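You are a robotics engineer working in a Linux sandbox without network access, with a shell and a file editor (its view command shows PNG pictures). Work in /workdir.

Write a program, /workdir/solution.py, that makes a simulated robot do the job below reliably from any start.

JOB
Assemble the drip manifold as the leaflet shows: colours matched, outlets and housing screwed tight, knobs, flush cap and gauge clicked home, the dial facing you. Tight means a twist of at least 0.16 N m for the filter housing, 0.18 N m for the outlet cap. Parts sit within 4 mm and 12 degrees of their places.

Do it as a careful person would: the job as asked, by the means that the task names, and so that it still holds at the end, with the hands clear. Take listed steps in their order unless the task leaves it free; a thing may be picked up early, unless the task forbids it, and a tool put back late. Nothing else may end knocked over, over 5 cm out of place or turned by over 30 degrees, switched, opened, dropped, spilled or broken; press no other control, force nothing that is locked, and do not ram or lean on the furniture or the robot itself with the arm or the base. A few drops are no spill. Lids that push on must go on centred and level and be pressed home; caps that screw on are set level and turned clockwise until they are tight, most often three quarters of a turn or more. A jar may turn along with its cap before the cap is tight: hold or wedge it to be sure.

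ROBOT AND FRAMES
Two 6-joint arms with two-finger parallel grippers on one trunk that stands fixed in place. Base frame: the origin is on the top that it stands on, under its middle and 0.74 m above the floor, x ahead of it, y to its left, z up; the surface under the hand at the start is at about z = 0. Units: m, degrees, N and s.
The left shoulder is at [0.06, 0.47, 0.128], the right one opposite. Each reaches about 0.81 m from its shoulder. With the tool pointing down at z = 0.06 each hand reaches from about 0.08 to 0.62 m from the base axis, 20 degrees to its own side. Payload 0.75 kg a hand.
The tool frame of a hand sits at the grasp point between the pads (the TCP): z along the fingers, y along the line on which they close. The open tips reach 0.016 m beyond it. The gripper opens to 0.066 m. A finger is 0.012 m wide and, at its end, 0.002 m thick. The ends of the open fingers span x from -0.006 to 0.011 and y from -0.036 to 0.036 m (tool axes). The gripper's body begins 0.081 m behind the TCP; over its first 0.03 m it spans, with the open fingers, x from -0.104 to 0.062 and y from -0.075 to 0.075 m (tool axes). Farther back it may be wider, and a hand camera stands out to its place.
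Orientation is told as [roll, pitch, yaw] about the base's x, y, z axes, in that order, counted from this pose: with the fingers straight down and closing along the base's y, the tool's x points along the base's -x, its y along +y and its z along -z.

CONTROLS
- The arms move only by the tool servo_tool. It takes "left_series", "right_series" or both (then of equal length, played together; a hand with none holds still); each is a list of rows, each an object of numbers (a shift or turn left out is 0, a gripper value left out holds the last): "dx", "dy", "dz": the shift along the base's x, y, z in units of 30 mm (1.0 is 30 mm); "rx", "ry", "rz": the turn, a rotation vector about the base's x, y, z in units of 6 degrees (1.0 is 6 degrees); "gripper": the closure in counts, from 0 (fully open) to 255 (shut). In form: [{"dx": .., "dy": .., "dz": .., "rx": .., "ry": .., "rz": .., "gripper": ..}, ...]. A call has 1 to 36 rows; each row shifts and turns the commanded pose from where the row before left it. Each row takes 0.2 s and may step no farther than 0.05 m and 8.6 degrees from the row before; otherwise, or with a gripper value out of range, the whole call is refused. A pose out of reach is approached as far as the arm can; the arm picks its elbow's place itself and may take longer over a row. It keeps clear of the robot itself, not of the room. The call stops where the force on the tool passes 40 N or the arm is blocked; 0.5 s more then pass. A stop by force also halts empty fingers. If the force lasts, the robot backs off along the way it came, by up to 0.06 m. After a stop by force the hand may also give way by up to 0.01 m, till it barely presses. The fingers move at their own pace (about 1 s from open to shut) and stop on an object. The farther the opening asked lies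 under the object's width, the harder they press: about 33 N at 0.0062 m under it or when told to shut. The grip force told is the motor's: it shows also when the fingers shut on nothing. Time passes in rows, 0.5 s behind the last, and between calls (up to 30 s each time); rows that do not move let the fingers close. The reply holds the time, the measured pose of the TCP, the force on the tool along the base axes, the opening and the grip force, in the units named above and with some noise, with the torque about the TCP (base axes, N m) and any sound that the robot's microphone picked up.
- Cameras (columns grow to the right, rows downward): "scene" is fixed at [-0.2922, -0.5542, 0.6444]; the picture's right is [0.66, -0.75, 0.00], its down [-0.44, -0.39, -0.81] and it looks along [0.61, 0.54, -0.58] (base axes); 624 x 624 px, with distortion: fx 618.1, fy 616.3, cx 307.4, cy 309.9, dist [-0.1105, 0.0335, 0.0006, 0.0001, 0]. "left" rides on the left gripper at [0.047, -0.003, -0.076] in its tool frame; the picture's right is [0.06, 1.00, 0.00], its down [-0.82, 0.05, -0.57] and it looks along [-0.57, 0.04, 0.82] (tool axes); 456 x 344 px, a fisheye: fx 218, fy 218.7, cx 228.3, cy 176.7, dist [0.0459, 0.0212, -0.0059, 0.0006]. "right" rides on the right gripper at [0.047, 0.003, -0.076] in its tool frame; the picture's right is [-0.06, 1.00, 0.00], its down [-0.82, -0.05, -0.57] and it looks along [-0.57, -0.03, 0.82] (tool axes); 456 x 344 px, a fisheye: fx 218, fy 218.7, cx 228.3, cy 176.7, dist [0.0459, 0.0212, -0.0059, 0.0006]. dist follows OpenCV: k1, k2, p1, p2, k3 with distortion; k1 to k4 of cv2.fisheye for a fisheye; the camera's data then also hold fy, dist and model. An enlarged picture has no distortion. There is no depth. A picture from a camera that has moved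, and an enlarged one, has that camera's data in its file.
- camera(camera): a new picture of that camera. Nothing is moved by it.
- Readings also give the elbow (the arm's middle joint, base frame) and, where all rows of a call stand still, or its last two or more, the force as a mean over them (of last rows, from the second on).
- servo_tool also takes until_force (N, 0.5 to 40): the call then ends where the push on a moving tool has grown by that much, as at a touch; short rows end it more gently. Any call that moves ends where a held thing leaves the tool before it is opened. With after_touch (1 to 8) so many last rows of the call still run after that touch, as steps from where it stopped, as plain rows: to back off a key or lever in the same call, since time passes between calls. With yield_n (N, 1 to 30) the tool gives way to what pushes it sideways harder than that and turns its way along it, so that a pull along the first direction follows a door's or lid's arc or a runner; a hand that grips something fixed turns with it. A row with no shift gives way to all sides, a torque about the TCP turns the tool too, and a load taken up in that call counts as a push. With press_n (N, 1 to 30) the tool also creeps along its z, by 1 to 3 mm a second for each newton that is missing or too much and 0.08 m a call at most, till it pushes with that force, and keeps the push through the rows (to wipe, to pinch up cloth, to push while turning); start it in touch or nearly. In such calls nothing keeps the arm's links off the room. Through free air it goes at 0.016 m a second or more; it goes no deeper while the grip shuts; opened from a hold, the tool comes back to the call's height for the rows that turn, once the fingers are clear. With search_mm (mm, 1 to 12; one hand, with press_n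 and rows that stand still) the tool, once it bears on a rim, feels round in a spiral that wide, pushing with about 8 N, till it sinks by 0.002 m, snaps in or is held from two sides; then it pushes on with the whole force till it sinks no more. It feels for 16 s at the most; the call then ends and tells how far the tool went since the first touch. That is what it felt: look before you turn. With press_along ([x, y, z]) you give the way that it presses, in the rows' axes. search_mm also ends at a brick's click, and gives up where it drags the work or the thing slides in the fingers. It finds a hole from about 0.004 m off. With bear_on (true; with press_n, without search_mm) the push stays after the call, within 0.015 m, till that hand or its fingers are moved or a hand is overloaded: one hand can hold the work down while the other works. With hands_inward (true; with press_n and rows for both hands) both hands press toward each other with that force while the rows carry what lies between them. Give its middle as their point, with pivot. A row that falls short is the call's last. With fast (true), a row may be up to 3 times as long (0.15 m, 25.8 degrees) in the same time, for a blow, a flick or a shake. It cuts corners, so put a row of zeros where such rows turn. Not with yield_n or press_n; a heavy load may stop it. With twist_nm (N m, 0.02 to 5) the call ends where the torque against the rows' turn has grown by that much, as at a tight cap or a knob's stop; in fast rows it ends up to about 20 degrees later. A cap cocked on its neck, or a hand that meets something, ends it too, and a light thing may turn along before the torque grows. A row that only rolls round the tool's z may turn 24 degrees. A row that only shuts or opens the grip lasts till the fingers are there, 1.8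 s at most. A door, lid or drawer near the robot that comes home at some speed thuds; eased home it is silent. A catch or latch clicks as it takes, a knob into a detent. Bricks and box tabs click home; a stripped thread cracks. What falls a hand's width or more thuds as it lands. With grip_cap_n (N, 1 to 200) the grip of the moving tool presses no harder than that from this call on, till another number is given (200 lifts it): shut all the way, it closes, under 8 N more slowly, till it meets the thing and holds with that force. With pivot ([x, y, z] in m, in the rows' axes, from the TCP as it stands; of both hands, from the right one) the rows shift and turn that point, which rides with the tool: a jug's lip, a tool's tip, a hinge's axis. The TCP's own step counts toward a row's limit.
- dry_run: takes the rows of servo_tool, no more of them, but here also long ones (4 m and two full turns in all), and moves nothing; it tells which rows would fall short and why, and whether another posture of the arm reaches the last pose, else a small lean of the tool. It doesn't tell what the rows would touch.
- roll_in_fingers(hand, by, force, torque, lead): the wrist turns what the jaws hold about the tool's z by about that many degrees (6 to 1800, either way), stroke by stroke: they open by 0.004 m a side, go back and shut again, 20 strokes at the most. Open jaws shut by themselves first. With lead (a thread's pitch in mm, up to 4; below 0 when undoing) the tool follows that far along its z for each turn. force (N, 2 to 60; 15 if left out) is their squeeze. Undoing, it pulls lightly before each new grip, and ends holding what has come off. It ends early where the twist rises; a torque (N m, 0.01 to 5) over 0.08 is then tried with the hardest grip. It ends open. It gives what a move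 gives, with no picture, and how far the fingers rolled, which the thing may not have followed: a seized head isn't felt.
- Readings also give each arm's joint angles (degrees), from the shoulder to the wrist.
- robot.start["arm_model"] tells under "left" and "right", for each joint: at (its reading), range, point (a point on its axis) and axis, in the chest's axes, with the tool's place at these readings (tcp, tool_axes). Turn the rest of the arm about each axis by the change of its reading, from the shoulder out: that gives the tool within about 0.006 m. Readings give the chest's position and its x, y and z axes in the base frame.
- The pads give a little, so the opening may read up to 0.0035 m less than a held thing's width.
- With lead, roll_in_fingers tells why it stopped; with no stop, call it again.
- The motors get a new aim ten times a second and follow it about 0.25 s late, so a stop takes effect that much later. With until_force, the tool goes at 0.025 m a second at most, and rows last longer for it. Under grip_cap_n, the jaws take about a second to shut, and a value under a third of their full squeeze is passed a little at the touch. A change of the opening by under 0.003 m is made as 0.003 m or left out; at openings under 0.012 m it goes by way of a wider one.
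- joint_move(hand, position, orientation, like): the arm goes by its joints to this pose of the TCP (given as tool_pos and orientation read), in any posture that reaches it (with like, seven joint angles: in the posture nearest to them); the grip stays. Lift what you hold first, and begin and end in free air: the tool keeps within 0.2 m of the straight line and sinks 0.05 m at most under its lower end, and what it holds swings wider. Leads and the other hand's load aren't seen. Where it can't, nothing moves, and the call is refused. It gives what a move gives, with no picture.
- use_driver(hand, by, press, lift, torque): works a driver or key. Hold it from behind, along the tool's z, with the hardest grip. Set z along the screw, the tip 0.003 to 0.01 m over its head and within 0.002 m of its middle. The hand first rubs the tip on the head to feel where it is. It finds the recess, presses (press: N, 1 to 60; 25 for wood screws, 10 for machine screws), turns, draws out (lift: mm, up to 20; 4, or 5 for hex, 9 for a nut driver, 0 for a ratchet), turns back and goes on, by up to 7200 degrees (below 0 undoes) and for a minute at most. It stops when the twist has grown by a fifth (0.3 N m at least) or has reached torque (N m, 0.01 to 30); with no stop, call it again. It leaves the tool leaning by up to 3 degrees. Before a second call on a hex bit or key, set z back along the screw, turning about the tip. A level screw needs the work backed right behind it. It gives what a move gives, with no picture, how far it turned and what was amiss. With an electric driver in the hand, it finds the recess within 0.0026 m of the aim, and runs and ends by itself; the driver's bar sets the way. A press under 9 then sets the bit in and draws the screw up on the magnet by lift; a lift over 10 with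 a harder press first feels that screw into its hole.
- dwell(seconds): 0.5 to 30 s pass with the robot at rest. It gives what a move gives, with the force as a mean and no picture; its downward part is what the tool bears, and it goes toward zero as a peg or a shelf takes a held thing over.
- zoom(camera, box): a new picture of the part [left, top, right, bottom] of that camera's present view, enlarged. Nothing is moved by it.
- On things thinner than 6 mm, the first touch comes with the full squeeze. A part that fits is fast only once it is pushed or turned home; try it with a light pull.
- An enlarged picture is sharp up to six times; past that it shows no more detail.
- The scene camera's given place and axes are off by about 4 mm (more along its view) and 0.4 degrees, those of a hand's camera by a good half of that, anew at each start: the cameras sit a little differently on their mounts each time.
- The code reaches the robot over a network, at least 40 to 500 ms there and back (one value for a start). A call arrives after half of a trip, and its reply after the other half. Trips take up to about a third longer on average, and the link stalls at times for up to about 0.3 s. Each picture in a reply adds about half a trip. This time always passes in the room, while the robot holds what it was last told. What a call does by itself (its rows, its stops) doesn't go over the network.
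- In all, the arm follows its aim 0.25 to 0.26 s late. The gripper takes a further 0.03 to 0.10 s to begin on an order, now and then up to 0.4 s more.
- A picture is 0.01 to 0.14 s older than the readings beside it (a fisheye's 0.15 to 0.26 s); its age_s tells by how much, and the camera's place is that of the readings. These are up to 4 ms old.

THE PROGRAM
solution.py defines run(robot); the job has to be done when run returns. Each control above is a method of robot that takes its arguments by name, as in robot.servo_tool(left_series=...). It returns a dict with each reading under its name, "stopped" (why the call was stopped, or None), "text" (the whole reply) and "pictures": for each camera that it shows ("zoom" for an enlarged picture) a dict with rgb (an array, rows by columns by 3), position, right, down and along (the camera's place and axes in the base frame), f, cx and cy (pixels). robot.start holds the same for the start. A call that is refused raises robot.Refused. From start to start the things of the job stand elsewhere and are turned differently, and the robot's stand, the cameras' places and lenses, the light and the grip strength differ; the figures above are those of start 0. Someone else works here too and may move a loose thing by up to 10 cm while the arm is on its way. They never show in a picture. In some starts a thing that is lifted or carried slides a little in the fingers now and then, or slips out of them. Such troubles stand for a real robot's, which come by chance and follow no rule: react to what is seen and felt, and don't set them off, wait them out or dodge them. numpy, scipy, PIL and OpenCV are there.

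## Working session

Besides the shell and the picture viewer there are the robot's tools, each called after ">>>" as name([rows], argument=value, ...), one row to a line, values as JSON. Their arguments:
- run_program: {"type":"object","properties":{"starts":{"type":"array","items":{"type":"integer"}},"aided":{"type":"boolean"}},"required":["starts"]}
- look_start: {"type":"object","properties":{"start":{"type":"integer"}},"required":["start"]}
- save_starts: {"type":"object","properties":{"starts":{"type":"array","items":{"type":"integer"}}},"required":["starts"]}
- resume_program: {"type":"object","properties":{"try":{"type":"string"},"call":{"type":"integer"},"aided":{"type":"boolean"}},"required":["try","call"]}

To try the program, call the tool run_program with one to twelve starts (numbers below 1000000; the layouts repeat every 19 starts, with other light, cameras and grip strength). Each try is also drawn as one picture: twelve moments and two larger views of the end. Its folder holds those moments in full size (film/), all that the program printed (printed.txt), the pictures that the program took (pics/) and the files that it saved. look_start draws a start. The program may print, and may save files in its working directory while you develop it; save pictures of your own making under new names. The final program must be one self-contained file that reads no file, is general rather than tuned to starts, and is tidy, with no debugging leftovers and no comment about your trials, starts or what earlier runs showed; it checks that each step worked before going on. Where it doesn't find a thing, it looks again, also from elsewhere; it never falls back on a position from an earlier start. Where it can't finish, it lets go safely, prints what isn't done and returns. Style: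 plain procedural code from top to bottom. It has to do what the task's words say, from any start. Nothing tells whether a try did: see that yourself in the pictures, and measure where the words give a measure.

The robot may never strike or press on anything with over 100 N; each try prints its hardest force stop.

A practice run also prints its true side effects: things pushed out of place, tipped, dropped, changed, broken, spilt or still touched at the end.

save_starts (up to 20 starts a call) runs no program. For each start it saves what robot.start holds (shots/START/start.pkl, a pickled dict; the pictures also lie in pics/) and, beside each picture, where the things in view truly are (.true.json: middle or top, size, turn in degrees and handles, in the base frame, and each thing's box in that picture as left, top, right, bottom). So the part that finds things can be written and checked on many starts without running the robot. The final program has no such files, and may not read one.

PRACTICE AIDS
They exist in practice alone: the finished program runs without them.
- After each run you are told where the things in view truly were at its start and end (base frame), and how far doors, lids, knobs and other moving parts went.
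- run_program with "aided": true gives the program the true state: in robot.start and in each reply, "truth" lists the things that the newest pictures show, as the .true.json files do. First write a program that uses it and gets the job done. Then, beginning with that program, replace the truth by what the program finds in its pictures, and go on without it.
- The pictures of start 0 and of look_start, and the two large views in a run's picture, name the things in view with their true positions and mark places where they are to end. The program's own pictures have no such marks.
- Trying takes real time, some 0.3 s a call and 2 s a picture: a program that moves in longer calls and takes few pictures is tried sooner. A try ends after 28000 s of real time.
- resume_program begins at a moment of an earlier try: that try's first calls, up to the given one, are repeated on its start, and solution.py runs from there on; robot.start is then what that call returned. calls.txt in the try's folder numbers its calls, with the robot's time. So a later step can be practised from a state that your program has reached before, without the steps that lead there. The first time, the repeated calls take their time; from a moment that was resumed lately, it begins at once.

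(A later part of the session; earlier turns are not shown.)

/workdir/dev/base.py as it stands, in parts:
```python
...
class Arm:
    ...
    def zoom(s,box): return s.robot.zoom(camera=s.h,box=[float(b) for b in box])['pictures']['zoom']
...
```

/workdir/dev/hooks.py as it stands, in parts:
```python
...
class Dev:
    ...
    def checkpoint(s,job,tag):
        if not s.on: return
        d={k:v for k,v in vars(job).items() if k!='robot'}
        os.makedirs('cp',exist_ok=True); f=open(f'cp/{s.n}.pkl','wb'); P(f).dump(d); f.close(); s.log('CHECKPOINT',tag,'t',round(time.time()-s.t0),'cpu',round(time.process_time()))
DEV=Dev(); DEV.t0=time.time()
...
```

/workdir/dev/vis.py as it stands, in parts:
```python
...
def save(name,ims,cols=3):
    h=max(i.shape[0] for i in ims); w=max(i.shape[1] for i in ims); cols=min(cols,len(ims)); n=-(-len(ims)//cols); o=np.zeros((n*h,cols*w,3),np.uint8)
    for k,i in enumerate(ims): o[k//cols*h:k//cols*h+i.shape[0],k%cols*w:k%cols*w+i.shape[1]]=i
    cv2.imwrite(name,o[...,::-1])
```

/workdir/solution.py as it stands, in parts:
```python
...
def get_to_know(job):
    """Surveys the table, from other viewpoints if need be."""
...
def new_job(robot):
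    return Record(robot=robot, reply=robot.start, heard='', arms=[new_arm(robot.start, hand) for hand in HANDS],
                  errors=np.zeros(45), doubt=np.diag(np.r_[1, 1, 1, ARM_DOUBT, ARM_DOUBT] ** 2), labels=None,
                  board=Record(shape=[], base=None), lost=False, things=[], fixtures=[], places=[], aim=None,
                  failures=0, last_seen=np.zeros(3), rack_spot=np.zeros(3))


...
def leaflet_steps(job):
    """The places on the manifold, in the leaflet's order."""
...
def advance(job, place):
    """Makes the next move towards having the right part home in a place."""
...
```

```bash
cd /workdir && P=runs/048_start132/pics; python tmp/mont.py tmp/m1.png 5 300 $P/121_zoom.png $P/123_zoom.png $P/126_zoom.png $P/129_right.png $P/131_zoom.png $P/141_zoom.png $P/148_left.png $P/149_zoom.png $P/152_zoom.png $P/157_left.png $P/158_zoom.png $P/161_zoom.png $P/168_right.png $P/169_zoom.png $P/171_zoom.png $P/174_zoom.png $P/176_right.png $P/179_zoom.png $P/188_zoom.png $P/200_right.png; cat src/s6_find.py
```

```text
# ---------------------------------------------------------------- finding things

PALETTE = dict(COLOURS, table=TABLE, board=BOARD, wood=WOOD, brass=BRASS, white=WHITE, clear=CLEAR)
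SORTS = list(PALETTE) + ['black', 'unseen']
TABLE_SIDE = 0.56


def chroma(colours):
    logs = np.log(np.asarray(colours, np.float32) + 8)
    return logs[..., ::2] - logs[..., 1:2]


def sorts_of(colours):
    """The number, in SORTS, of each colour."""
    sorts = ((chroma(colours)[..., None, :] - chroma(list(PALETTE.values()))) ** 2).sum(-1).argmin(-1)
    return np.where(np.max(colours, -1) < 58, SORTS.index('black'), sorts)


def over_table(points):
    return (abs(points[..., 1]) < TABLE_SIDE) & (points[..., 0] > -0.08) & (points[..., 0] < 0.68)


def sort_pixels(arm, pic):
    """Sorts a picture's pixels by colour. The table's colour makes up for the light and the camera's cast."""
    if 'sorts' not in pic:
        pixels = np.argwhere(~pic['hidden'][::6, ::6])[:, ::-1] * 6
        colours = softened(pic)[pixels[:, 1], pixels[:, 0]][over_table(at_height(pic, pixels, 0))]
        tones = chroma(colours)
        greenish = (norm(tones - chroma(TABLE / arm.gain), axis=1) < 0.15) & (colours[:, 1] > 60)
        if greenish.sum() > 200:
            arm.gain = TABLE / np.median(colours[greenish], axis=0)
        pic['sorts'] = np.where(pic['hidden'], SORTS.index('unseen'), sorts_of(softened(pic) * arm.gain))
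    return pic['sorts']


def vivid(arm, pic):
    """For each of the four colours, the pixels of its hue, even where white print thins it."""
    sort_pixels(arm, pic)
    tones, hues = chroma(softened(pic) * arm.gain), unit(chroma(list(COLOURS.values())))
    return (unit(tones) @ hues.T > 0.92) & ((norm(tones, axis=2) > 0.3) & ~pic['hidden'])[..., None]


AKIN = np.eye(len(SORTS))
for one, other in (('white', 'clear'), ('white', 'board'), ('brass', 'wood'), ('orange', 'wood'), ('blue', 'clear'),
                   ('green', 'black'), ('blue', 'black'), ('red', 'black'), ('clear', 'white'), ('wood', 'board'),
                   ('red', 'wood'), ('red', 'orange'), ('wood', 'orange'), ('wood', 'brass'), ('table', 'white')):
    AKIN[SORTS.index(one), SORTS.index(other)] = 0.6
CUBE = np.array([(x, y, z) for x in (-1, 1) for y in (-1, 1) for z in (-1, 1)])


def likeness(pic, shape, pose):
    """How well the sorted pixels agree with a shape at a pose, and how much of the shape is in view."""
    solids = placed(shape, inv(pic['pose']) @ pose)
    corners = np.vstack([carry(solid.frame, CUBE) for solid in solids])
    if corners[:, 2].min() < 0.01:
        return 0.0, 0.0
    corners = np.clip(project(pic, corners), -200, 650)
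    low, size = corners.min(0), np.ptp(corners, axis=0) + 1
    low, size = low - 0.12 * size.min(), size + 0.24 * size.min()
    pixels = low + size * np.indices((30, 30)).reshape(2, -1).T / 29
    seen = in_view(pic, pixels, 0)
    if seen.sum() < 50:
        return 0.0, 0.0
    which = cast(solids, rays(pic, pixels), np.zeros(3))[2]
    inside = which[seen] >= 0
    if inside.sum() < 10:
        return 0.0, 0.0
    u, v = np.minimum(pixels[seen].round().astype(int), np.array(pic['sorts'].shape[::-1]) - 1).T
    found, wanted = pic['sorts'][v, u], sorts_of([solid.colour for solid in shape])
    agreeing = AKIN[wanted[which[seen]], found][inside].sum()
    stray = (found[~inside, None] == wanted[wanted != SORTS.index('table')]).any(1).sum()
    return agreeing / (inside.sum() + stray), inside.sum() / (which >= 0).sum()


def resting(shape, pose):
    """The pose, raised or lowered until the shape just touches the table."""
    lows = [solid.frame[2, 3] - abs(solid.frame[2, 2]) - (norm if solid.round else np.sum)(abs(solid.frame[2, :2]))
            for solid in placed(shape, pose)]
    return shifted(z=-min(lows)) @ pose


# For each kind of thing: the colours that it is sought by, and the tilts in which it can rest, the usual one first.
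KINDS = {'knob': (['white'], (0, 90)), 'insert': (list(COLOURS), (0, 75, 180)), 'cap': (['black'], (0, 90)),
         'screen': (['white', 'clear'], (0, 90)), 'housing': (['clear', 'white'], (96, 0)),
         'flush cap': (['brass'], (0, 90)), 'gauge': (['brass', 'white'], (-90,)), 'marker': (list(COLOURS), (90,)),
         'stand': (['wood'], (0,)), 'rack': (['wood'], (0,))}
ROUND = ('knob', 'insert', 'cap', 'screen', 'housing', 'flush cap')


def new_thing(kind, colour, pose, base=None):
    """A thing's pose is told from the arm that holds it, else from the base that it sits in, else from the robot."""
    return Record(kind=kind, colour=colour, shape=part_shape(kind, colour), pose=pose, arm=None, base=base, trust=1.0,
                  moves=0, flipped=False)


def is_loose(thing):
    return not (thing.arm or thing.base)


def is_upright(pose):
    return pose[2, 2] > 0.9


def is_on_end(thing):
    return thing.kind in ROUND and abs(thing.pose[2, 2]) > 0.9


def middle_of(job, thing):
    points = shape_points(thing.shape)
    return carry(pose_of(job, thing), (points.min(0) + points.max(0)) / 2)


def guesses_for(pic, sort, pixel, area):
    """Things, in each way that they can rest, whose parts of that colour would show as this patch."""
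    for kind, (sought_by, tilts) in KINDS.items():
        if sort not in sought_by:
            continue
        colour = sort if sort in COLOURS else None
        shape = part_shape(kind, colour)
        own = [solid for solid in shape if AKIN[sorts_of(solid.colour), SORTS.index(sort)]]
        sizes = np.array([np.sort(norm(solid.frame[:3, :3], axis=0))[1:].prod() * 4 for solid in own])
        middle = np.average([solid.frame[:3, 3] for solid in own], axis=0, weights=sizes)
        for tilt in tilts:
            yaws = range(0, 180, 20) if sort == 'wood' else [0] if tilt in (0, 180) else range(0, 360, 30)
            poses = [resting(shape, turned(z=yaw * DEG) @ turned(y=tilt * DEG)) for yaw in yaws]
            spot = at_height(pic, pixel, carry(poses[0], middle)[2])
            if 0.12 < area * (norm(spot - pic['pose'][:3, 3]) / pic['f']) ** 2 / sizes.sum() < 2.6:
                poses = [shifted(*spot - carry(pose, middle)) @ pose for pose in poses]
                yield new_thing(kind, colour, max(poses, key=lambda pose: likeness(pic, shape, pose)[0]))


def climb(job, pics, thing, sizes=(1, 0.5, 0.25)):
    """Slides and turns a thing on the table, in ever smaller steps, while its likeness in some pictures grows."""
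    def score(pose):
        return sum(likeness(pic, thing.shape, pose)[0] for pic in pics)

    best, steps = score(thing.pose), np.vstack([np.eye(3), -np.eye(3)])
    for size in sizes:
        for x, y, yaw in (steps[steps[:, 2] == 0] if is_on_end(thing) else steps) * size * (4 * MM, 4 * MM, 10 * DEG):
            move = shifted(x, y) @ turned_about(shifted(*middle_of(job, thing)), yaw)
            for _ in range(4):
                value = score(move @ thing.pose)
                if value <= best:
                    break
                best, thing.pose = value, move @ thing.pose
    return best


def blot_out(pic, solids, margin):
    """Marks as unseen what some solids cover."""
    grid = np.indices(pic['sorts'].shape)[::-1, 1::3, 1::3]
    if 'rays' not in pic:
        pic['rays'] = rays(pic, grid.reshape(2, -1).T)
    covered = cast(placed(solids, inv(pic['pose'])), pic['rays'], np.zeros(3))[2] >= 0
    covered = cv2.resize(covered.reshape(grid.shape[1:]).astype(np.uint8), pic['sorts'].shape[::-1])
    pic['hidden'] = pic['hidden'] | (cv2.dilate(covered, np.ones((2 * margin + 1,) * 2, np.uint8)) > 0)


def bare_table(job, arm, pic):
    """A picture's sorted pixels, with everything marked as unseen that can't be a loose thing."""
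    pic = dict(pic, sorts=sort_pixels(arm, pic))
    pixels = np.moveaxis(np.indices(pic['sorts'].shape)[::-1], 0, -1)
    pic['hidden'] = cv2.dilate(pic['hidden'].astype(np.uint8), np.ones((13, 13), np.uint8)) > 0
    pic['hidden'] |= ~over_table(at_height(pic, pixels, 0.01))
    seated = [thing for thing in job.things if not is_loose(thing)]
    blot_out(pic, job.fixtures + solids_of(job, [job.board] + seated), 4)
    return pic


def candidates_in(job, pic, sorts=('wood', 'brass', 'black', 'white', 'clear', *COLOURS)):
    """Things that the coloured patches of a picture may be."""
    found = []
    for sort in sorts:
        mask = ((pic['sorts'] == SORTS.index(sort)) & ~pic['hidden']).astype(np.uint8)
        _, _, stats, centres = cv2.connectedComponentsWithStats(cv2.morphologyEx(mask, cv2.MORPH_OPEN, np.ones((3, 3))))
        for area, centre in zip(stats[1:, cv2.CC_STAT_AREA], centres[1:]):
            guesses = [(likeness(pic, guess.shape, guess.pose)[0], guess)
                       for guess in guesses_for(pic, sort, centre, area)]
            found += [guess for value, guess in sorted(guesses, key=lambda pair: -pair[0])[:4] if value > 0.25]
    for guess in found:
        climb(job, [pic], guess)
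    return found


def trust_in(job, pic, thing):
    """A thing's likeness, weighed by how well it is seen, by its size and by how usual its tilt and its place are."""
    value, seen = likeness(pic, thing.shape, thing.pose)
    if value < 0.45 or seen < 0.6:
        return 0.0
    middle = middle_of(job, thing)
    grain = norm(middle - pic['pose'][:3, 3]) / pic['f'] / MM
    usual = abs(thing.pose[2, 2] - np.cos(KINDS[thing.kind][1][0] * DEG)) < 0.3
    at_edge = abs(middle[1]) > TABLE_SIDE - 0.05
    size = norm(np.ptp(shape_points(thing.shape), axis=0))
    return (value + 0.12 * usual - 0.25 * at_edge + 0.15 * np.log(size / 0.035) - 0.4 * (1 - seen)
            - 0.15 * max(grain - 0.5, 0))


def overlap(one, other):
    """Whether two loose things would have to be in the same space."""
    solids = placed(one.shape, one.pose), placed(other.shape, other.pose)
    cores = [np.vstack([carry(solid.frame, 0.4 * CUBE) for solid in own]) for own in solids]
    return clearance(cores[0], solids[1]) < 0 or clearance(cores[1], solids[0]) < 0


def scan(job, arm, pic):
    """Brings the list of loose things up to date with a picture."""
    pic = bare_table(job, arm, pic)
    doubted = []
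    for thing in [thing for thing in job.things if is_loose(thing)]:
        if likeness(pic, thing.shape, thing.pose)[1] > 0.6:
            again = new_thing(thing.kind, thing.colour, thing.pose)
            if climb(job, [pic], again) > 0.75 and thing.trust > max(0.7, trust_in(job, pic, again) - 0.1):
                blot_out(pic, placed(again.shape, again.pose), 2)
            else:
                doubted.append((thing, again))
    found, accepted = candidates_in(job, pic) + [again for _, again in doubted], []
    while found:
        for guess in found:
            guess.trust = trust_in(job, pic, guess)
        found = sorted([guess for guess in found if guess.trust > 0.4], key=lambda guess: guess.trust)
        if found:
            accepted.append(found.pop())
            blot_out(pic, placed(accepted[-1].shape, accepted[-1].pose), 2)
            found = [guess for guess in found if not overlap(guess, accepted[-1])]
    for thing, again in doubted:
        value, seen = likeness(pic, again.shape, again.pose)
        if value < 0.25 and seen > 0.6 and thing.kind not in ('stand', 'rack'):
            DEV.log('gone', thing.kind, thing.pose[:3, 3])  #D
            job.things.remove(thing)
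    for guess in accepted:
        take_in(job, guess)


def take_in(job, guess):
    """Adds a finding to the known things, unless a better one stands against it."""
    rivals = [thing for thing in job.things if is_loose(thing) and overlap(thing, guess)]
    if any(thing.trust > guess.trust for thing in rivals):
        return
    same = [thing for thing in rivals if (thing.kind, thing.colour) == (guess.kind, guess.colour)][:1]
    job.things = [thing for thing in job.things if thing not in rivals or thing in same]
    if same:
        axes = same[0].pose[:3, 2], guess.pose[:3, 2]
        if guess.kind in ROUND and axes[0] @ axes[1] > 0.9:      # its spin doesn't show, so it is kept as it was
            guess.pose = moved_to(aligning(*axes) @ same[0].pose, guess.pose[:3, 3])
        same[0].pose, same[0].trust = guess.pose, guess.trust
    else:
        job.things.append(guess)


def refine(job, pic, thing, shift=3.0):
    """Lays a resting thing's edges on the picture's. Tells how well they match."""
    pose = pose_of(job, thing)
    level = inv(pose) @ shifted(*middle_of(job, thing))
    doubt = spread((shift, shift, 1.5), (0.7, 0.7, 0.01 if is_on_end(thing) else 6), level)
    fit = find_shape(pic, whole_shape(job, thing), pose, backdrop_for(job, thing), doubt)
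    DEV.keep(pic)  #D
    if fit.match > 0.3:
        thing.pose = thing.pose @ from_twist(fit.twist)
    return fit.match
```

View /workdir/tmp/m1.png

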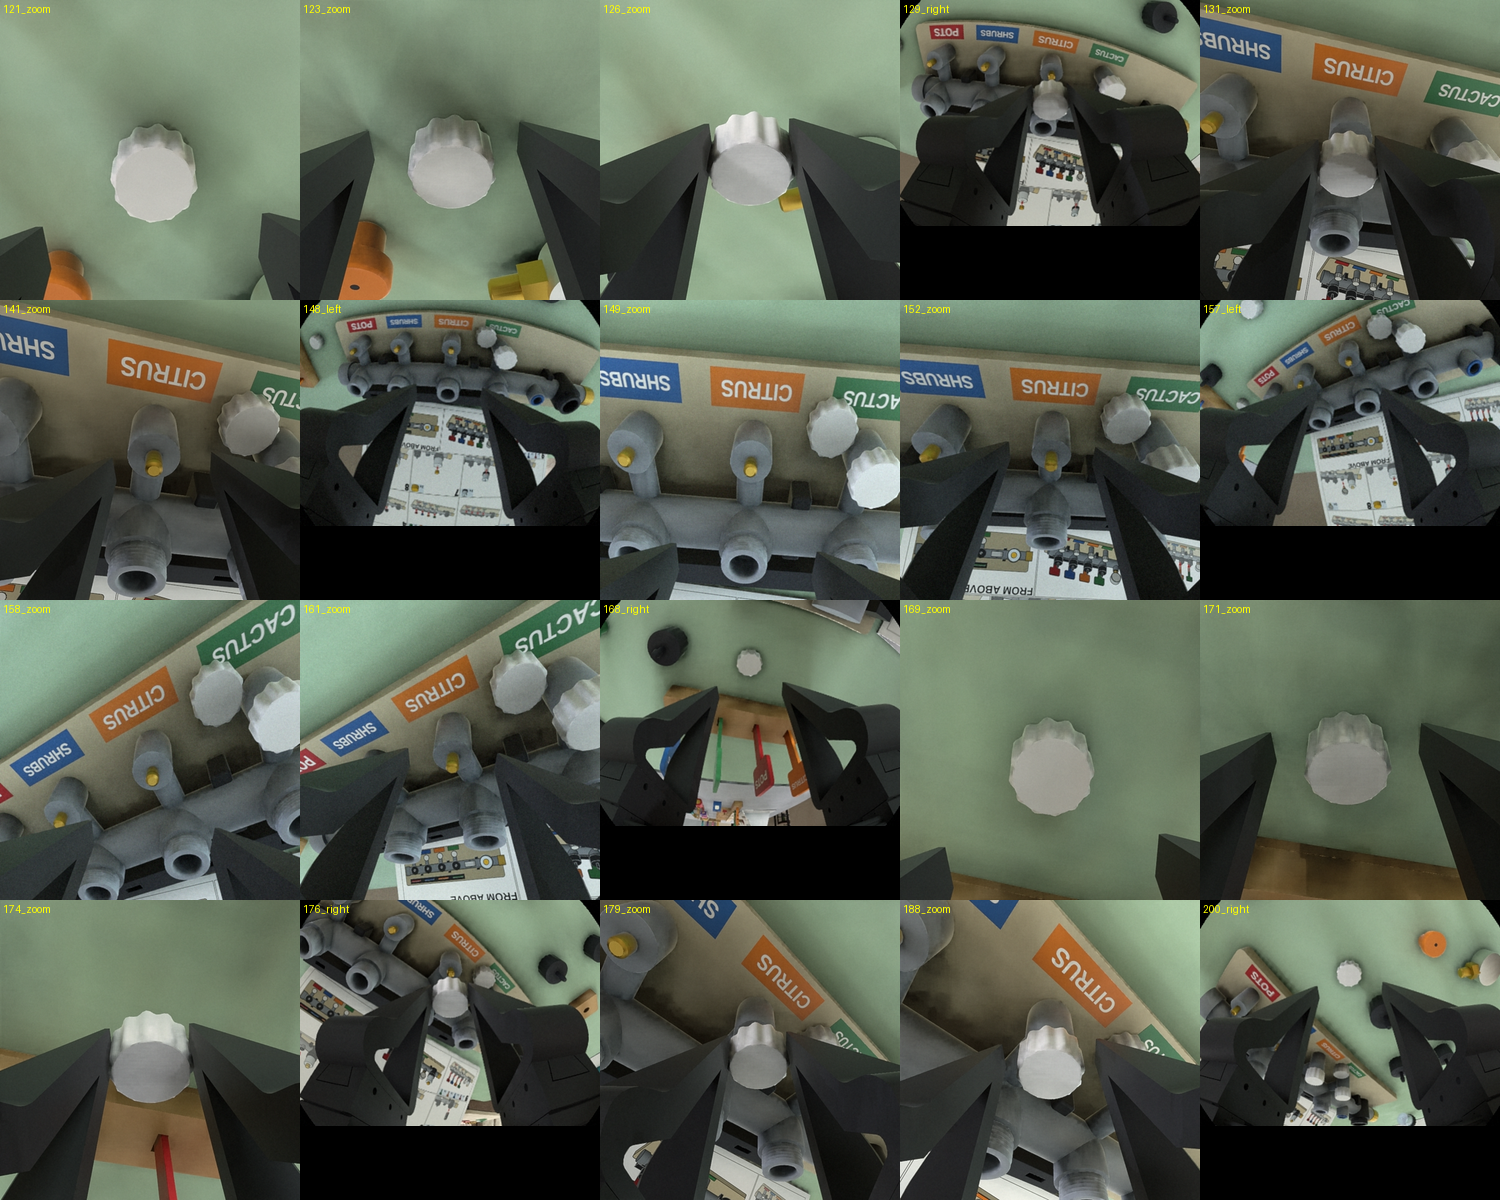

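```bash
cd /workdir && python - <<'E'
from PIL import Image, ImageDraw
import glob
ims=[]
for s in range(124,136):
    f=sorted(glob.glob(f'runs/048_start{s}/film/*'))
    last=[x for x in f if x.endswith(('.png','.jpg'))][-1]
    im=Image.open(last).convert('RGB')
    im=im.crop((170,105,400,277)).resize((506,378),Image.LANCZOS)
    ImageDraw.Draw(im).text((4,4),str(s),fill='yellow')
    ims.append(im)
M=Image.new('RGB',(506*3,378*4))
for i,im in enumerate(ims): M.paste(im,(506*(i%3),378*(i//3)))
M.save('tmp/m2.png')
E
cat exp/common.py | head -150; cat exp/e18.py
```

```text
import pickle, json, glob, os
DEV.Solid=Solid; DEV.Record=Record
def dev_start(): return int(os.getcwd().split('start')[-1].split('_')[0])
def dev_resume(robot,run,call):
    job=Record(**pickle.load(open(glob.glob(f'/workdir/runs/{run:03d}_start{dev_start()}/cp/{call}.pkl')[0],'rb'))); job.robot=Rec(robot,call); return job
def upgrade(job):
    if hasattr(job,'manifold'): job.board.shape=job.manifold; job.board.base=None; job.lost=False; del job.manifold
    for t in job.things: t.shape=part_shape(t.kind,t.colour); vars(t).setdefault('flipped',False)
    for a in job.arms: vars(a).setdefault('failed',[])
    for k,v in dict(aim=None,failures=0,rack_spot=next((t.pose[:3,3] for t in job.things if t.kind=='rack'),np.zeros(3))).items(): vars(job).setdefault(k,v)
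    return job
def dev_go(robot,run,call):
    job=upgrade(dev_resume(robot,run,call)); new=leaflet_steps(job)
    for p,q in zip(job.places,new):
        q.done,q.thing,q.turned=p.done,p.thing,p.turned
        if p.thing and p.thing.base is job.board: q.frame=p.thing.pose=moved_to(p.frame,q.frame[:3,3])
    job.places=new
    for t in job.things:
        if t.kind=='marker' and t.base and t.base.__dict__.get('kind')=='rack': t.pose=min(RACK_SLOTS,key=lambda x:abs(x[0,3]-t.pose[0,3]))@LEANS[0]
    return job

def work(job):
    try:
        for k,place in enumerate(job.places):
            if not place.done:
                DEV.checkpoint(job,'STEP %d %s'%(k,place.kind)); fill(job,place)
    except Trouble as trouble: print('Giving up',trouble)
    stand_back(job)
def run(robot):
    job=dev_go(robot,45,{116:209,118:214,123:235,121:611}[dev_start()]); recover(job)
    place=next(p for p in job.places if not p.done)
    try: fill(job,place)
    except Trouble as t: print('Giving up',t)
    stand_back(job); print(place.kind,place.done)
```

View /workdir/tmp/m2.png

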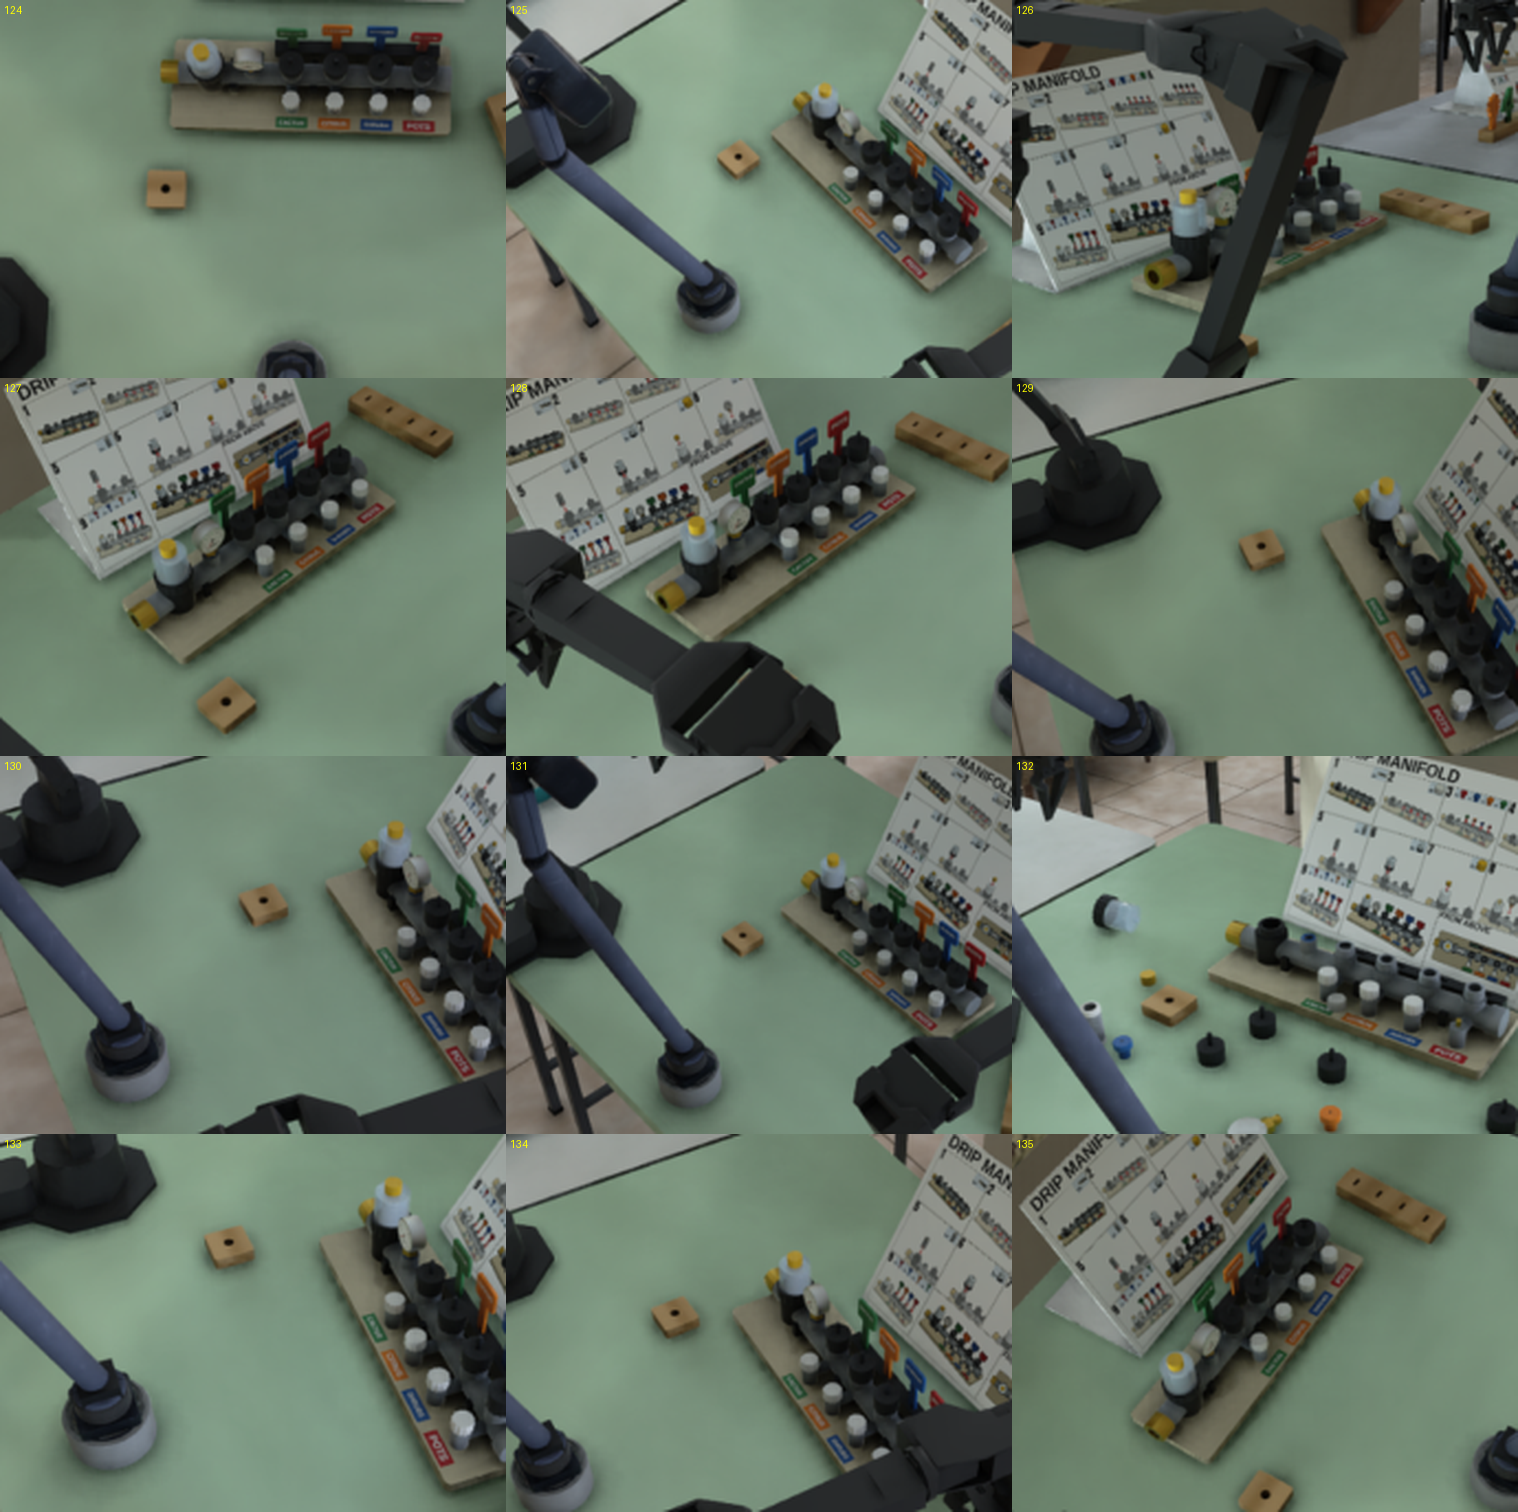

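```bash
cd /workdir && cp -r src tmp/src_048 && cat > exp/e19.py <<'E'
def run(robot):
    job=new_job(robot)
    get_to_know(job)
    job.places=leaflet_steps(job)
    for k,place in enumerate(job.places[:2]):
        DEV.checkpoint(job,'STEP %d %s'%(k,place.kind))
        try:
            advance(job,place)
            if not place.done: advance(job,place)
        except Trouble as t:
            print(t); DEV.checkpoint(job,'trouble'); return
E
python build.py dev solution.py exp/common.py exp/e19.py; cat src/s3_shapes.py | head -120; cat src/s5_sight.py
```

```text
# ---------------------------------------------------------------- the things

GREY, BLACK, HOLE, WHITE = (100, 103, 108), (30, 32, 34), (11, 11, 13), (163, 166, 166)
BRASS, WOOD, CLEAR, STEEL = (155, 125, 38), (165, 127, 84), (126, 147, 160), (140, 140, 143)
BOARD, TABLE, MIRROR = (138, 134, 112), (116, 140, 119), (100, 120, 103)
COLOURS = {'green': (48, 100, 62), 'orange': (165, 92, 37), 'blue': (37, 73, 128), 'red': (130, 33, 39)}
GROUND = [box(TABLE, -2000, 2000, -2000, 2000, -10, 0)]

# The manifold's frame lies on the table under the first outlet: x away from the robot, y to its left.
LINES = (0, -64, -128, -192)
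VALVE_X, LABEL_X, RAIL_X, PORT_Y, FILTER_Y, BOARD_TOP = -45.2, -70, 43, 60, 124, 18.2


def manifold_shape(labels):
    shape = [box(BOARD, -82, 58, -240, 184, 0, BOARD_TOP), box(BLACK, 33.2, 52.5, -220, 28, 18, 42.3, 'ts')]
    pipe = [rod(GREY, 16.5, -215, 170), rod(GREY, 19, -236, -215), rod(BRASS, 18, 170, 196, 'tbs')]
    shape += placed(pipe, shifted(z=37.5 * MM) @ turned(x=-np.pi / 2))
    for y, label in zip(LINES, labels):
        shape += [box(COLOURS[label], LABEL_X - 8.5, LABEL_X + 8.5, y - 24, y + 24, 18, BOARD_TOP + 0.05, 't'),
                  rod(GREY, 16, 37, 63, y=y), rod((120, 123, 130), 13.35, 63, 78, 't', y=y),
                  rod((45, 46, 50), 8.4, 78, 78.05, 't', y=y), box(GREY, VALVE_X, 0, y - 7, y + 7, 24, 40),
                  rod(GREY, 11, 18, 47, 't', VALVE_X, y), rod(BRASS, 3.3, 47, 56, 'tbs', VALVE_X, y),
                  box(HOLE, RAIL_X - 2.6, RAIL_X + 2.6, y - 7.4, y + 7.4, 42.3, 42.35, 't')]
    shape += [rod(GREY, 11.7, 37, 70.7, y=PORT_Y), rod((45, 95, 170), 10, 70.7, 72.2, 't', y=PORT_Y),
              rod(BLACK, 6.4, 72.2, 72.25, 't', y=PORT_Y), rod(BLACK, 24, 18, 62.4, 'ts', y=FILTER_Y),
              rod(BLACK, 19, 62.4, 74.2, 'ts', y=FILTER_Y), rod(HOLE, 13.45, 74.2, 74.25, 't', y=FILTER_Y)]
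    return shape + [box(BLACK, -24, 24, y - 5, y + 5, 18, 40.5) for y in (88, -32, -160)]


# The gauge's case sits crosswise on its stem. The markers stand loosely in their rack and lean a little.
CASE = shifted(z=45 * MM) @ turned(y=np.pi / 2)
LEANS = [shifted(z=17 * MM) @ turned(y=lean * DEG) @ shifted(z=-12 * MM) for lean in (3, 1.5, 4.5, 6, 0, -2, -4, -6)]
RACK_SLOTS = [shifted(x * MM) for x in (-69, -23, 23, 69)]


def part_shape(kind, colour=None):
    """A part as it stands in the manifold, with the origin at its lower end."""
    tint = COLOURS.get(colour)
    if kind == 'knob':
        return [rod((120, 124, 124), 12.1, 0, 14.7, 'bs'), rod((190, 193, 193), 12.1, 14.7, 15, 't')]
    if kind == 'insert':
        return [rod(tint, 7.4, 0, 16.3, 'bs'), rod(tint, 12.5, 16.3, 24.2, 'tbs')]
    if kind == 'cap':
        return [rod(BLACK, 18, 0, 23, 'tbs'), rod(BLACK, 3, 23, 42, 'ts')]
    if kind == 'screen':
        return [rod(WHITE, 13, 0, 8.5, 'tbs'), rod(GREY, 12.8, 8.5, 50, 's'), rod(WHITE, 13, 50, 58, 'tbs'),
                rod(BLACK, 8.5, 58, 58.05, 't')]
    if kind == 'housing':
        return [rod(BLACK, 27, 0, 18, 'tbs'), rod(CLEAR, 23.1, 18, 59.3, 'ts'), rod(CLEAR, 4.9, 59.3, 69, 'ts')]
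    if kind == 'flush cap':
        return [rod(BRASS, 11, 0, 15, 'tbs')]
    if kind == 'gauge':
        case = [rod(WHITE, 22, -10.2, -10, 'b'), rod(MIRROR, 22, -10, 10), rod(STEEL, 22, 10, 10.2, 't')]
        stem = [rod(BRASS, 5.8, 0, 15, 'bs'), rod(BRASS, 10, 15, 25, 'bs')]
        return stem + placed(case, CASE)
    if kind == 'stand':
        return [box(WOOD, -28, 28, -28, 28, 0, 18, 't'), rod(BLACK, 6.6, 18, 18.05, 't')]
    if kind == 'rack':
        return [box(WOOD, -95, 95, -25.3, 25.3, 0, 28, 't')]
    flag = [box(tint, -2, 2, -22, 22, 74.5, 95.5, 's'), box(tint, -2, 2, -16.5, 16.5, 69, 101, 'tb')]
    corners = [rod(tint, 5.5, -2, 2, 'tbs', -z, y) for z in (74.5, 95.5) for y in (-16.5, 16.5)]
    return [box(tint, -2, 2, -7, 7, 0, 69, 'bs')] + flag + placed(corners, turned(y=np.pi / 2))


# ---------------------------------------------------------------- looking

# A finger as the hulls of its blade and its knuckle: z, half its width, and its inner and outer face (mm).
FINGER = [[(17, 6.8, -0.7, 3.5), (-40, 19.5, 1, 24), (-62, 19.5, 3, 24)],
          [(-34, 15, 4, 33), (-40, 21, 4, 35), (-52, 22, 4, 35), (-90, 16, 4, 38)]]

FINGER_EDGE = [(14, 45, -10), (9, 33, 16), (-1.3, 33, 16), (-7.6, 34, -10)]      # its outline when it is wide open


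def finger_hulls(opening):
    return [np.array([(x * width, side * (opening / 2 / MM + face), z) for z, width, *faces in hull
                      for face in faces for x in (-1, 1)]) * MM for hull in FINGER for side in (-1, 1)]


def place_picture(job, arm, pic):
    """Gives a picture its camera's best known pose and marks what the fingers hide."""
    mount = true_mount(arm, job.errors)
    pic['tool'] = true_tool(arm, pic['reading'], job.errors)
    pic['pose'] = pic['tool'] @ mount
    hidden = np.zeros(pic['rgb'].shape[:2], np.uint8)
    for hull in finger_hulls(pic['opening']):
        points = carry(inv(mount), np.vstack([(hull[:, None] * share + hull * (1 - share)).reshape(-1, 3)
                                              for share in (0.25, 0.5)]))
        corners = np.clip(project(pic, points[points[:, 2] > 0.004]), -3000, 3000).astype(np.int32)
        cv2.fillConvexPoly(hidden, cv2.convexHull(corners), 1)
    if pic.get('model') == 'fisheye':
        rows, columns = np.indices(hidden.shape)
        hidden[np.hypot(columns - pic['cx'], rows - pic['cy']) > 0.545 * hidden.shape[1]] = 1
    pic['hidden'] = cv2.dilate(hidden, np.ones((5, 5), np.uint8)) > 0


def take_picture(job, arm, middle=None, radius=None):
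    """The hand camera's whole view, or an enlarged part that holds a ball."""
    if middle is None:
        pic = dict(job.robot.camera(camera=arm.hand)['pictures'][arm.hand])
    else:
        seen = carry(inv(tool_pose(job, arm) @ true_mount(arm, job.errors)), middle)
        half = np.clip(arm.lens['f'] * np.arctan(radius / norm(seen)), 38, 170)
        centre = np.clip(project(arm.lens, seen), half, np.array(arm.lens['size']) - half)
        corners = np.r_[centre - half, centre + half].tolist()
        pic = dict(job.robot.zoom(camera=arm.hand, box=corners)['pictures']['zoom'])
        pic.update(cx=pic['cx'] - 0.5, cy=pic['cy'] - 0.5)
    pic.update(reading=camera_reading(pic) @ inv(arm.mount), opening=job.reply[arm.hand + '_opening'], soft={})
    place_picture(job, arm, pic)
    return pic


def whole_shape(job, thing):
    """A thing's solids, with those of whatever sits in it."""
    return thing.shape + [solid for part in job.things if part.base is thing for solid in placed(part.shape, part.pose)]


def solids_of(job, things):
    return [solid for thing in things for solid in placed(thing.shape, pose_of(job, thing))]


def backdrop_for(job, but):
    """The solids of everything known, except one thing and whatever sits in it."""
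    return GROUND + solids_of(job, [thing for thing in job.things + [job.board] if but not in (thing, thing.base)])


def pose_of(job, thing):
    """Things that are held, or that sit in something, ride with what carries them."""
    if thing is job.board:
        return true_board(job.errors)
    if thing.arm:
        return tool_pose(job, thing.arm) @ thing.pose
    return pose_of(job, thing.base) @ thing.pose if thing.base else thing.pose


def sight_board(job, arm, pic, least=22):
    """Corrects the filter by the manifold's edges in a picture. Tells whether enough of them were found."""
    def seen(errors):
        return inv(true_tool(arm, pic['reading'], errors) @ true_mount(arm, errors)) @ true_board(errors)

    back = inv(seen(job.errors))
    slopes = np.array([to_twist(back @ seen(job.errors + step)) for step in np.eye(len(job.errors)) * 1e-6]).T / 1e-6
    doubt = slopes @ job.doubt @ slopes.T
    fit = find_shape(pic, whole_shape(job, job.board), true_board(job.errors), backdrop_for(job, job.board), doubt)
    surprise = np.sqrt(fit.twist @ inv(doubt) @ fit.twist)
    DEV.log('board', arm.hand, 'match', fit.match, fit.count, 'surprise', surprise, 'move', fit.twist[:3] / MM, fit.twist[3:] / DEG)  #D
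    if fit.match < 0.43 or fit.count < least or surprise > min(fit.count / 5, 9):
        return False
    gain = job.doubt @ slopes.T @ inv(doubt)
    for _ in range(3):
        job.errors = job.errors + gain @ to_twist(inv(pic['pose'] @ seen(job.errors)) @ fit.pose)
    job.doubt = job.doubt - gain @ (doubt - fit.doubt) @ gain.T
    passing = slice(arm.errors + 15, arm.errors + 21)
    job.doubt[passing, passing] += np.diag(ARM_DOUBT[15:] ** 2) / 10
    place_picture(job, arm, pic)
    return True


def sight_fingers(job, arm, pics):
    """Corrects the filter by the open fingers, which are all that stays the same in the pictures of several views."""
    def misses(shift):
        pixels = project(arm.lens, carry(inv(true_mount(arm, job.errors) @ shifted(*shift * MM)), edge))
        return map_coordinates(inside, 4 * pixels.T[::-1] + 1.5, order=1, mode='nearest') / 4

    green = np.median([pic['rgb'][..., 1] for pic in pics], axis=0)
    level = (np.percentile(green[110:260, 110:350], 15) + np.median(green[110:260, 190:270])) / 2
    dark = (cv2.resize(green, None, fx=4, fy=4) < level).astype(np.uint8)
    inside = cv2.distanceTransform(dark, cv2.DIST_L2, 5) - cv2.distanceTransform(1 - dark, cv2.DIST_L2, 5)
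    edge = np.vstack([np.linspace(*ends, 8)[1:-1] * (1, side, 1) * MM
                      for ends in zip(FINGER_EDGE, FINGER_EDGE[1:]) for side in (-1, 1)])
    fit, own = least_squares(misses, np.zeros(3), loss='soft_l1', f_scale=0.5), slice(arm.errors + 9, arm.errors + 12)
    DEV.log('fingers', arm.hand, job.errors[own] / MM, fit.x, np.median(abs(fit.fun)))  #D
    if np.median(abs(fit.fun)) < 0.8:
        gain = job.doubt[:, own] @ inv(job.doubt[own, own] + np.eye(3) * (0.4 * MM) ** 2)
        job.errors, job.doubt = job.errors + gain @ fit.x * MM, job.doubt - gain @ job.doubt[own]


def allow_for_sliding(job, shift=0.0015, turn=0.25 * DEG):
    """The manifold is loose, so it may have moved a little whenever it was touched."""
    job.doubt[:3, :3] += np.diag([shift, shift, turn]) ** 2


def sight_board_again(job, arm, pic):
    """Finds the manifold in a whole picture, also if it has been pushed, unless the fingers hide nearly all of it."""
    DEV.case(job, arm, pic, 'board')  #D
    if len(visible_edges(pic, job.board.shape, true_board(job.errors), backdrop_for(job, job.board)).points) < 50:
        return
    for shift in (0, 0.008, 0.03):
        allow_for_sliding(job, shift, 3 * shift)
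        if sight_board(job, arm, pic, 100 if shift else 22):
            DEV.show(pic, 'board')  #D
            return
    DEV.show(pic, 'board lost')  #D
    job.lost = True
    raise Trouble('the manifold is not where it was')
```

>>> run_program(starts=[132])

```text
start 132: the program ran to its end; ended at 254 s after 118 calls; force stops 0; side effects: none; picture: runs/049_start132/film.png
truly, at the start (base frame, m): drip manifold middle [0.431, 0.048, 0.039], turned -88.0 degrees; filter screen middle [0.164, 0.278, 0.029], turned 91.0 degrees; flow insert middle [0.217, -0.208, 0.013], turned 138.0 degrees; line marker middle [0.381, -0.311, 0.056], turned -93.0 degrees; flow insert middle [0.204, -0.064, 0.013], turned 171.0 degrees; line marker middle [0.473, -0.317, 0.056], turned -93.0 degrees; flow insert middle [0.164, 0.227, 0.013], turned -26.0 degrees; line marker middle [0.335, -0.309, 0.056], turned -93.0 degrees; flow insert middle [0.167, -0.167, 0.013], turned 70.0 degrees; line marker middle [0.427, -0.314, 0.056], turned -93.0 degrees; filter housing middle [0.39, 0.462, 0.025], turned -75.0 degrees; flush cap middle [0.304, 0.319, 0.008], turned -22.0 degrees; pressure gauge middle [0.144, -0.004, 0.01], turned -105.0 degrees; outlet cap middle [0.283, -0.014, 0.021], turned -117.0 degrees; valve knob middle [0.155, -0.079, 0.008], turned 172.0 degrees; outlet cap middle [0.224, 0.13, 0.021], turned 104.0 degrees
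truly, at the end (base frame, m): drip manifold middle [0.431, 0.049, 0.039], turned -88.0 degrees; filter screen middle [0.164, 0.278, 0.029], turned 91.0 degrees; flow insert middle [0.217, -0.208, 0.013], turned 138.0 degrees; line marker middle [0.381, -0.311, 0.056], turned -93.0 degrees; flow insert middle [0.204, -0.064, 0.013], turned 171.0 degrees; line marker middle [0.473, -0.317, 0.056], turned -93.0 degrees; flow insert middle [0.164, 0.227, 0.013], turned -26.0 degrees; flow insert middle [0.167, -0.167, 0.013], turned 70.0 degrees; line marker middle [0.427, -0.314, 0.056], turned -93.0 degrees; filter housing middle [0.39, 0.462, 0.025], turned -75.0 degrees; flush cap middle [0.304, 0.319, 0.008], turned -22.0 degrees; pressure gauge middle [0.144, -0.004, 0.01], turned -105.0 degrees; outlet cap middle [0.283, -0.014, 0.021], turned -117.0 degrees; valve knob middle [0.399, 0.005, 0.054], turned 131.0 degrees; outlet cap middle [0.224, 0.13, 0.021], turned 104.0 degrees; valve knob middle [0.396, 0.069, 0.054], turned 39.0 degrees
```

```bash
cd /workdir; grep -v "^board\|^miss" runs/049_start132/dev.txt | tail -42 | cut -c1-230; cat > solution.py <<'E'
import numpy as np
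def run(robot):
    s=robot.start
    print({k:s[k] for k in s if k.startswith('right') and 'joint' not in k}, s.get('stopped'))
    r=robot.zoom(camera='right',box=[148,90,308,250])
    print([ (t.get('name'),t.get('middle')) for t in r.get('truth',[]) if 'knob' in str(t.get('name'))])
E
```

```text
#62 look 0.53 likeness 0.92 1.00
#62 miss [-0.02 -3.37 -0.73] [0.13 0.07 0.14]
#64 look 0.49 likeness 0.92 1.00
#64 miss [ 1.11  0.96 -1.31] [0.08 0.16 0.08]
#65 shut t 137.60 F [ 1.07 -4.68  6.03] T [0.23 0.18 0.06] open 24.80 31.30
#67 in hand [ 0.85  0.5  -0.13  0.25  0.04 -0.08] match 0.43 43
#68 CHECKPOINT over knob t 120 cpu 14
#69 board left match 0.89 319 surprise 0.35 move [-0.02 -0.14  0.09] [ 0.05 -0.06  0.01]
#71 board left match 0.79 251 surprise 1.53 move [ 0.42  0.45 -0.1 ] [-0.05 -0.08  0.01]
#71 in hand [ 1.48  0.37 -0.81  0.25  0.05 -0.08] match 0.55 37
#71 line up [0.43 0.57 8.5 ]
#72 dip [0.01 1.76 9.63] aim 9.50 t 150.70 F [ 2.8 -5.   6.1] T [0.24 0.17 0.03] open 24.80 30.80
#73 dip [-0.08  1.5   9.4 ] aim 5.50 t 152.00 F [-0.2 -0.2  5.4] T [ 0.08  0.25 -0.03] open 24.80 30.70
#74 scribbled [-0.88  1.08  2.11] t 159.60 F [-0.5 -2.   2.3] T [-0.06 -0.08  0.  ] open 24.80 31.20
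#74 sunk [-0.88  1.08  2.11] t 159.60 F [-0.5 -2.   2.3] T [-0.06 -0.08  0.  ] open 24.80 31.20
#75 pressed 12  t 162.90 F [ 6.34 -9.62 15.74] T [0.16 0.23 0.03] open 24.80 31.60
#79 board left match 0.74 299 surprise 0.71 move [0.02 0.02 0.3 ] [ 0.01 -0.05 -0.01]
#79 check 0.53 57 [-0.   -0.18  0.28  0.13  0.02  0.  ]
#85    reply: None | heard snap []
#85 pressed 20 snap t 181.80 F [ 0.53 -1.72 22.84] T [0.33 0.46 0.02] open 3.30 0.20
#88 CHECKPOINT STEP 1 knob t 169 cpu 15
#88 TAKE None knob right [ 0.15 -0.09 -0.  ] cost 3.23 tilts 7.50 7.50 room 7.47 t 186.80
#92 look 0.47 likeness 0.88 1.00
#92 miss [  2.52   7.97 -58.54] [-0.09 -0.19 -0.64]
#94 look 0.51 likeness 0.89 1.00
#94 miss [-0.49 -1.3   1.51] [0.23 0.22 0.42]
#95 shut t 203.70 F [-0.61  0.97  5.73] T [ 0.18 -0.08  0.01] open 24.80 31.20
#97 in hand [ 0.65  0.07 -2.63 -0.47  0.04 -0.47] match 0.66 48
#98 CHECKPOINT over knob t 204 cpu 16
#99 board right match 0.88 353 surprise 0.86 move [-0.25  0.85  0.3 ] [-0.01 -0.05  0.05]
#101 board right match 0.80 304 surprise 1.64 move [0.21 0.66 0.25] [ 0.04 -0.04  0.01]
#101 in hand [ 1.14  0.09 -3.32 -0.47  0.04 -0.47] match 0.59 36
#101 line up [0.7  0.38 7.43]
#102 dip [-1.05 -0.56  8.5 ] aim 8.43 t 216.70 F [-3.3 -5.7  3.7] T [0.07 0.02 0.02] open 24.40 30.60
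#103 dip [-1.05 -0.46  8.4 ] aim 4.43 t 218.20 F [-11.7 -19.6   0.9] T [ 0.33 -0.19 -0.01] open 24.40 31.10
#104 scribbled [-1.24 -0.3   1.67] t 225.80 F [2.4 3.6 5.5] T [-0.21  0.06 -0.04] open 24.40 31.30
#104 sunk [-1.24 -0.3   1.67] t 225.80 F [2.4 3.6 5.5] T [-0.21  0.06 -0.04] open 24.40 31.30
#105 pressed 12  t 229.10 F [ 8.7  12.29 15.93] T [-0.43  0.19 -0.01] open 24.40 31.00
#109 board right match 0.73 345 surprise 1.66 move [0.04 0.06 0.7 ] [0.05 0.   0.02]
#109 check 0.45 52 [-0.26  0.04  0.56  0.01 -0.08  0.  ]
#115    reply: None | heard snap []
#115 pressed 20 snap t 248.60 F [ 1.6   2.61 23.12] T [-0.73  0.44  0.04] open 5.90 2.10
```

>>> resume_program(try="048_start132", call=105, aided=true)

```text
start 132: the program ran to its end; ended at 225 s after 1 calls; force stops 0; side effects: drip knob1 is still touched; drip knob1 does not stay where it was left; picture: runs/050_start132/film.png
truly, at the start (base frame, m): drip manifold middle [0.431, 0.048, 0.039], turned -88.0 degrees; filter screen middle [0.164, 0.278, 0.029], turned 91.0 degrees; flow insert middle [0.217, -0.208, 0.013], turned 138.0 degrees; line marker middle [0.381, -0.311, 0.056], turned -93.0 degrees; flow insert middle [0.204, -0.064, 0.013], turned 171.0 degrees; line marker middle [0.473, -0.317, 0.056], turned -93.0 degrees; flow insert middle [0.164, 0.227, 0.013], turned -26.0 degrees; line marker middle [0.335, -0.309, 0.056], turned -93.0 degrees; flow insert middle [0.167, -0.167, 0.013], turned 70.0 degrees; line marker middle [0.427, -0.314, 0.056], turned -93.0 degrees; filter housing middle [0.39, 0.462, 0.025], turned -75.0 degrees; flush cap middle [0.304, 0.319, 0.008], turned -22.0 degrees; pressure gauge middle [0.144, -0.004, 0.01], turned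 -105.0 degrees; outlet cap middle [0.283, -0.014, 0.021], turned -117.0 degrees; valve knob middle [0.155, -0.079, 0.008], turned 172.0 degrees; outlet cap middle [0.224, 0.13, 0.021], turned 104.0 degrees
truly, at the end (base frame, m): drip manifold middle [0.431, 0.048, 0.039], turned -88.0 degrees; filter screen middle [0.164, 0.278, 0.029], turned 91.0 degrees; flow insert middle [0.217, -0.208, 0.013], turned 138.0 degrees; line marker middle [0.381, -0.311, 0.056], turned -93.0 degrees; flow insert middle [0.204, -0.064, 0.013], turned 171.0 degrees; line marker middle [0.473, -0.317, 0.056], turned -93.0 degrees; flow insert middle [0.164, 0.227, 0.013], turned -26.0 degrees; line marker middle [0.335, -0.309, 0.056], turned -93.0 degrees; flow insert middle [0.167, -0.167, 0.013], turned 70.0 degrees; line marker middle [0.427, -0.314, 0.056], turned -93.0 degrees; filter housing middle [0.39, 0.462, 0.025], turned -75.0 degrees; flush cap middle [0.304, 0.319, 0.008], turned -22.0 degrees; pressure gauge middle [0.144, -0.004, 0.01], turned -105.0 degrees; outlet cap middle [0.283, -0.014, 0.021], turned -117.0 degrees; valve knob middle [0.399, 0.005, 0.066], turned 128.0 degrees; outlet cap middle [0.224, 0.13, 0.021], turned 104.0 degrees
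{'right_tool_pos': [0.3924, 0.0071, 0.0779], 'right_orientation': [3.4, -6.9, 16.9], 'right_ft_force': [2.6, 3.8, 4.9], 'right_wrist_torque': [-0.33, 0.08, 0.03], 'right_opening': 0.0244, 'right_grip_force': 31.0, 'right_elbow': [0.2041, -0.2581, 0.2951]} None
[('valve knob', None)]
```

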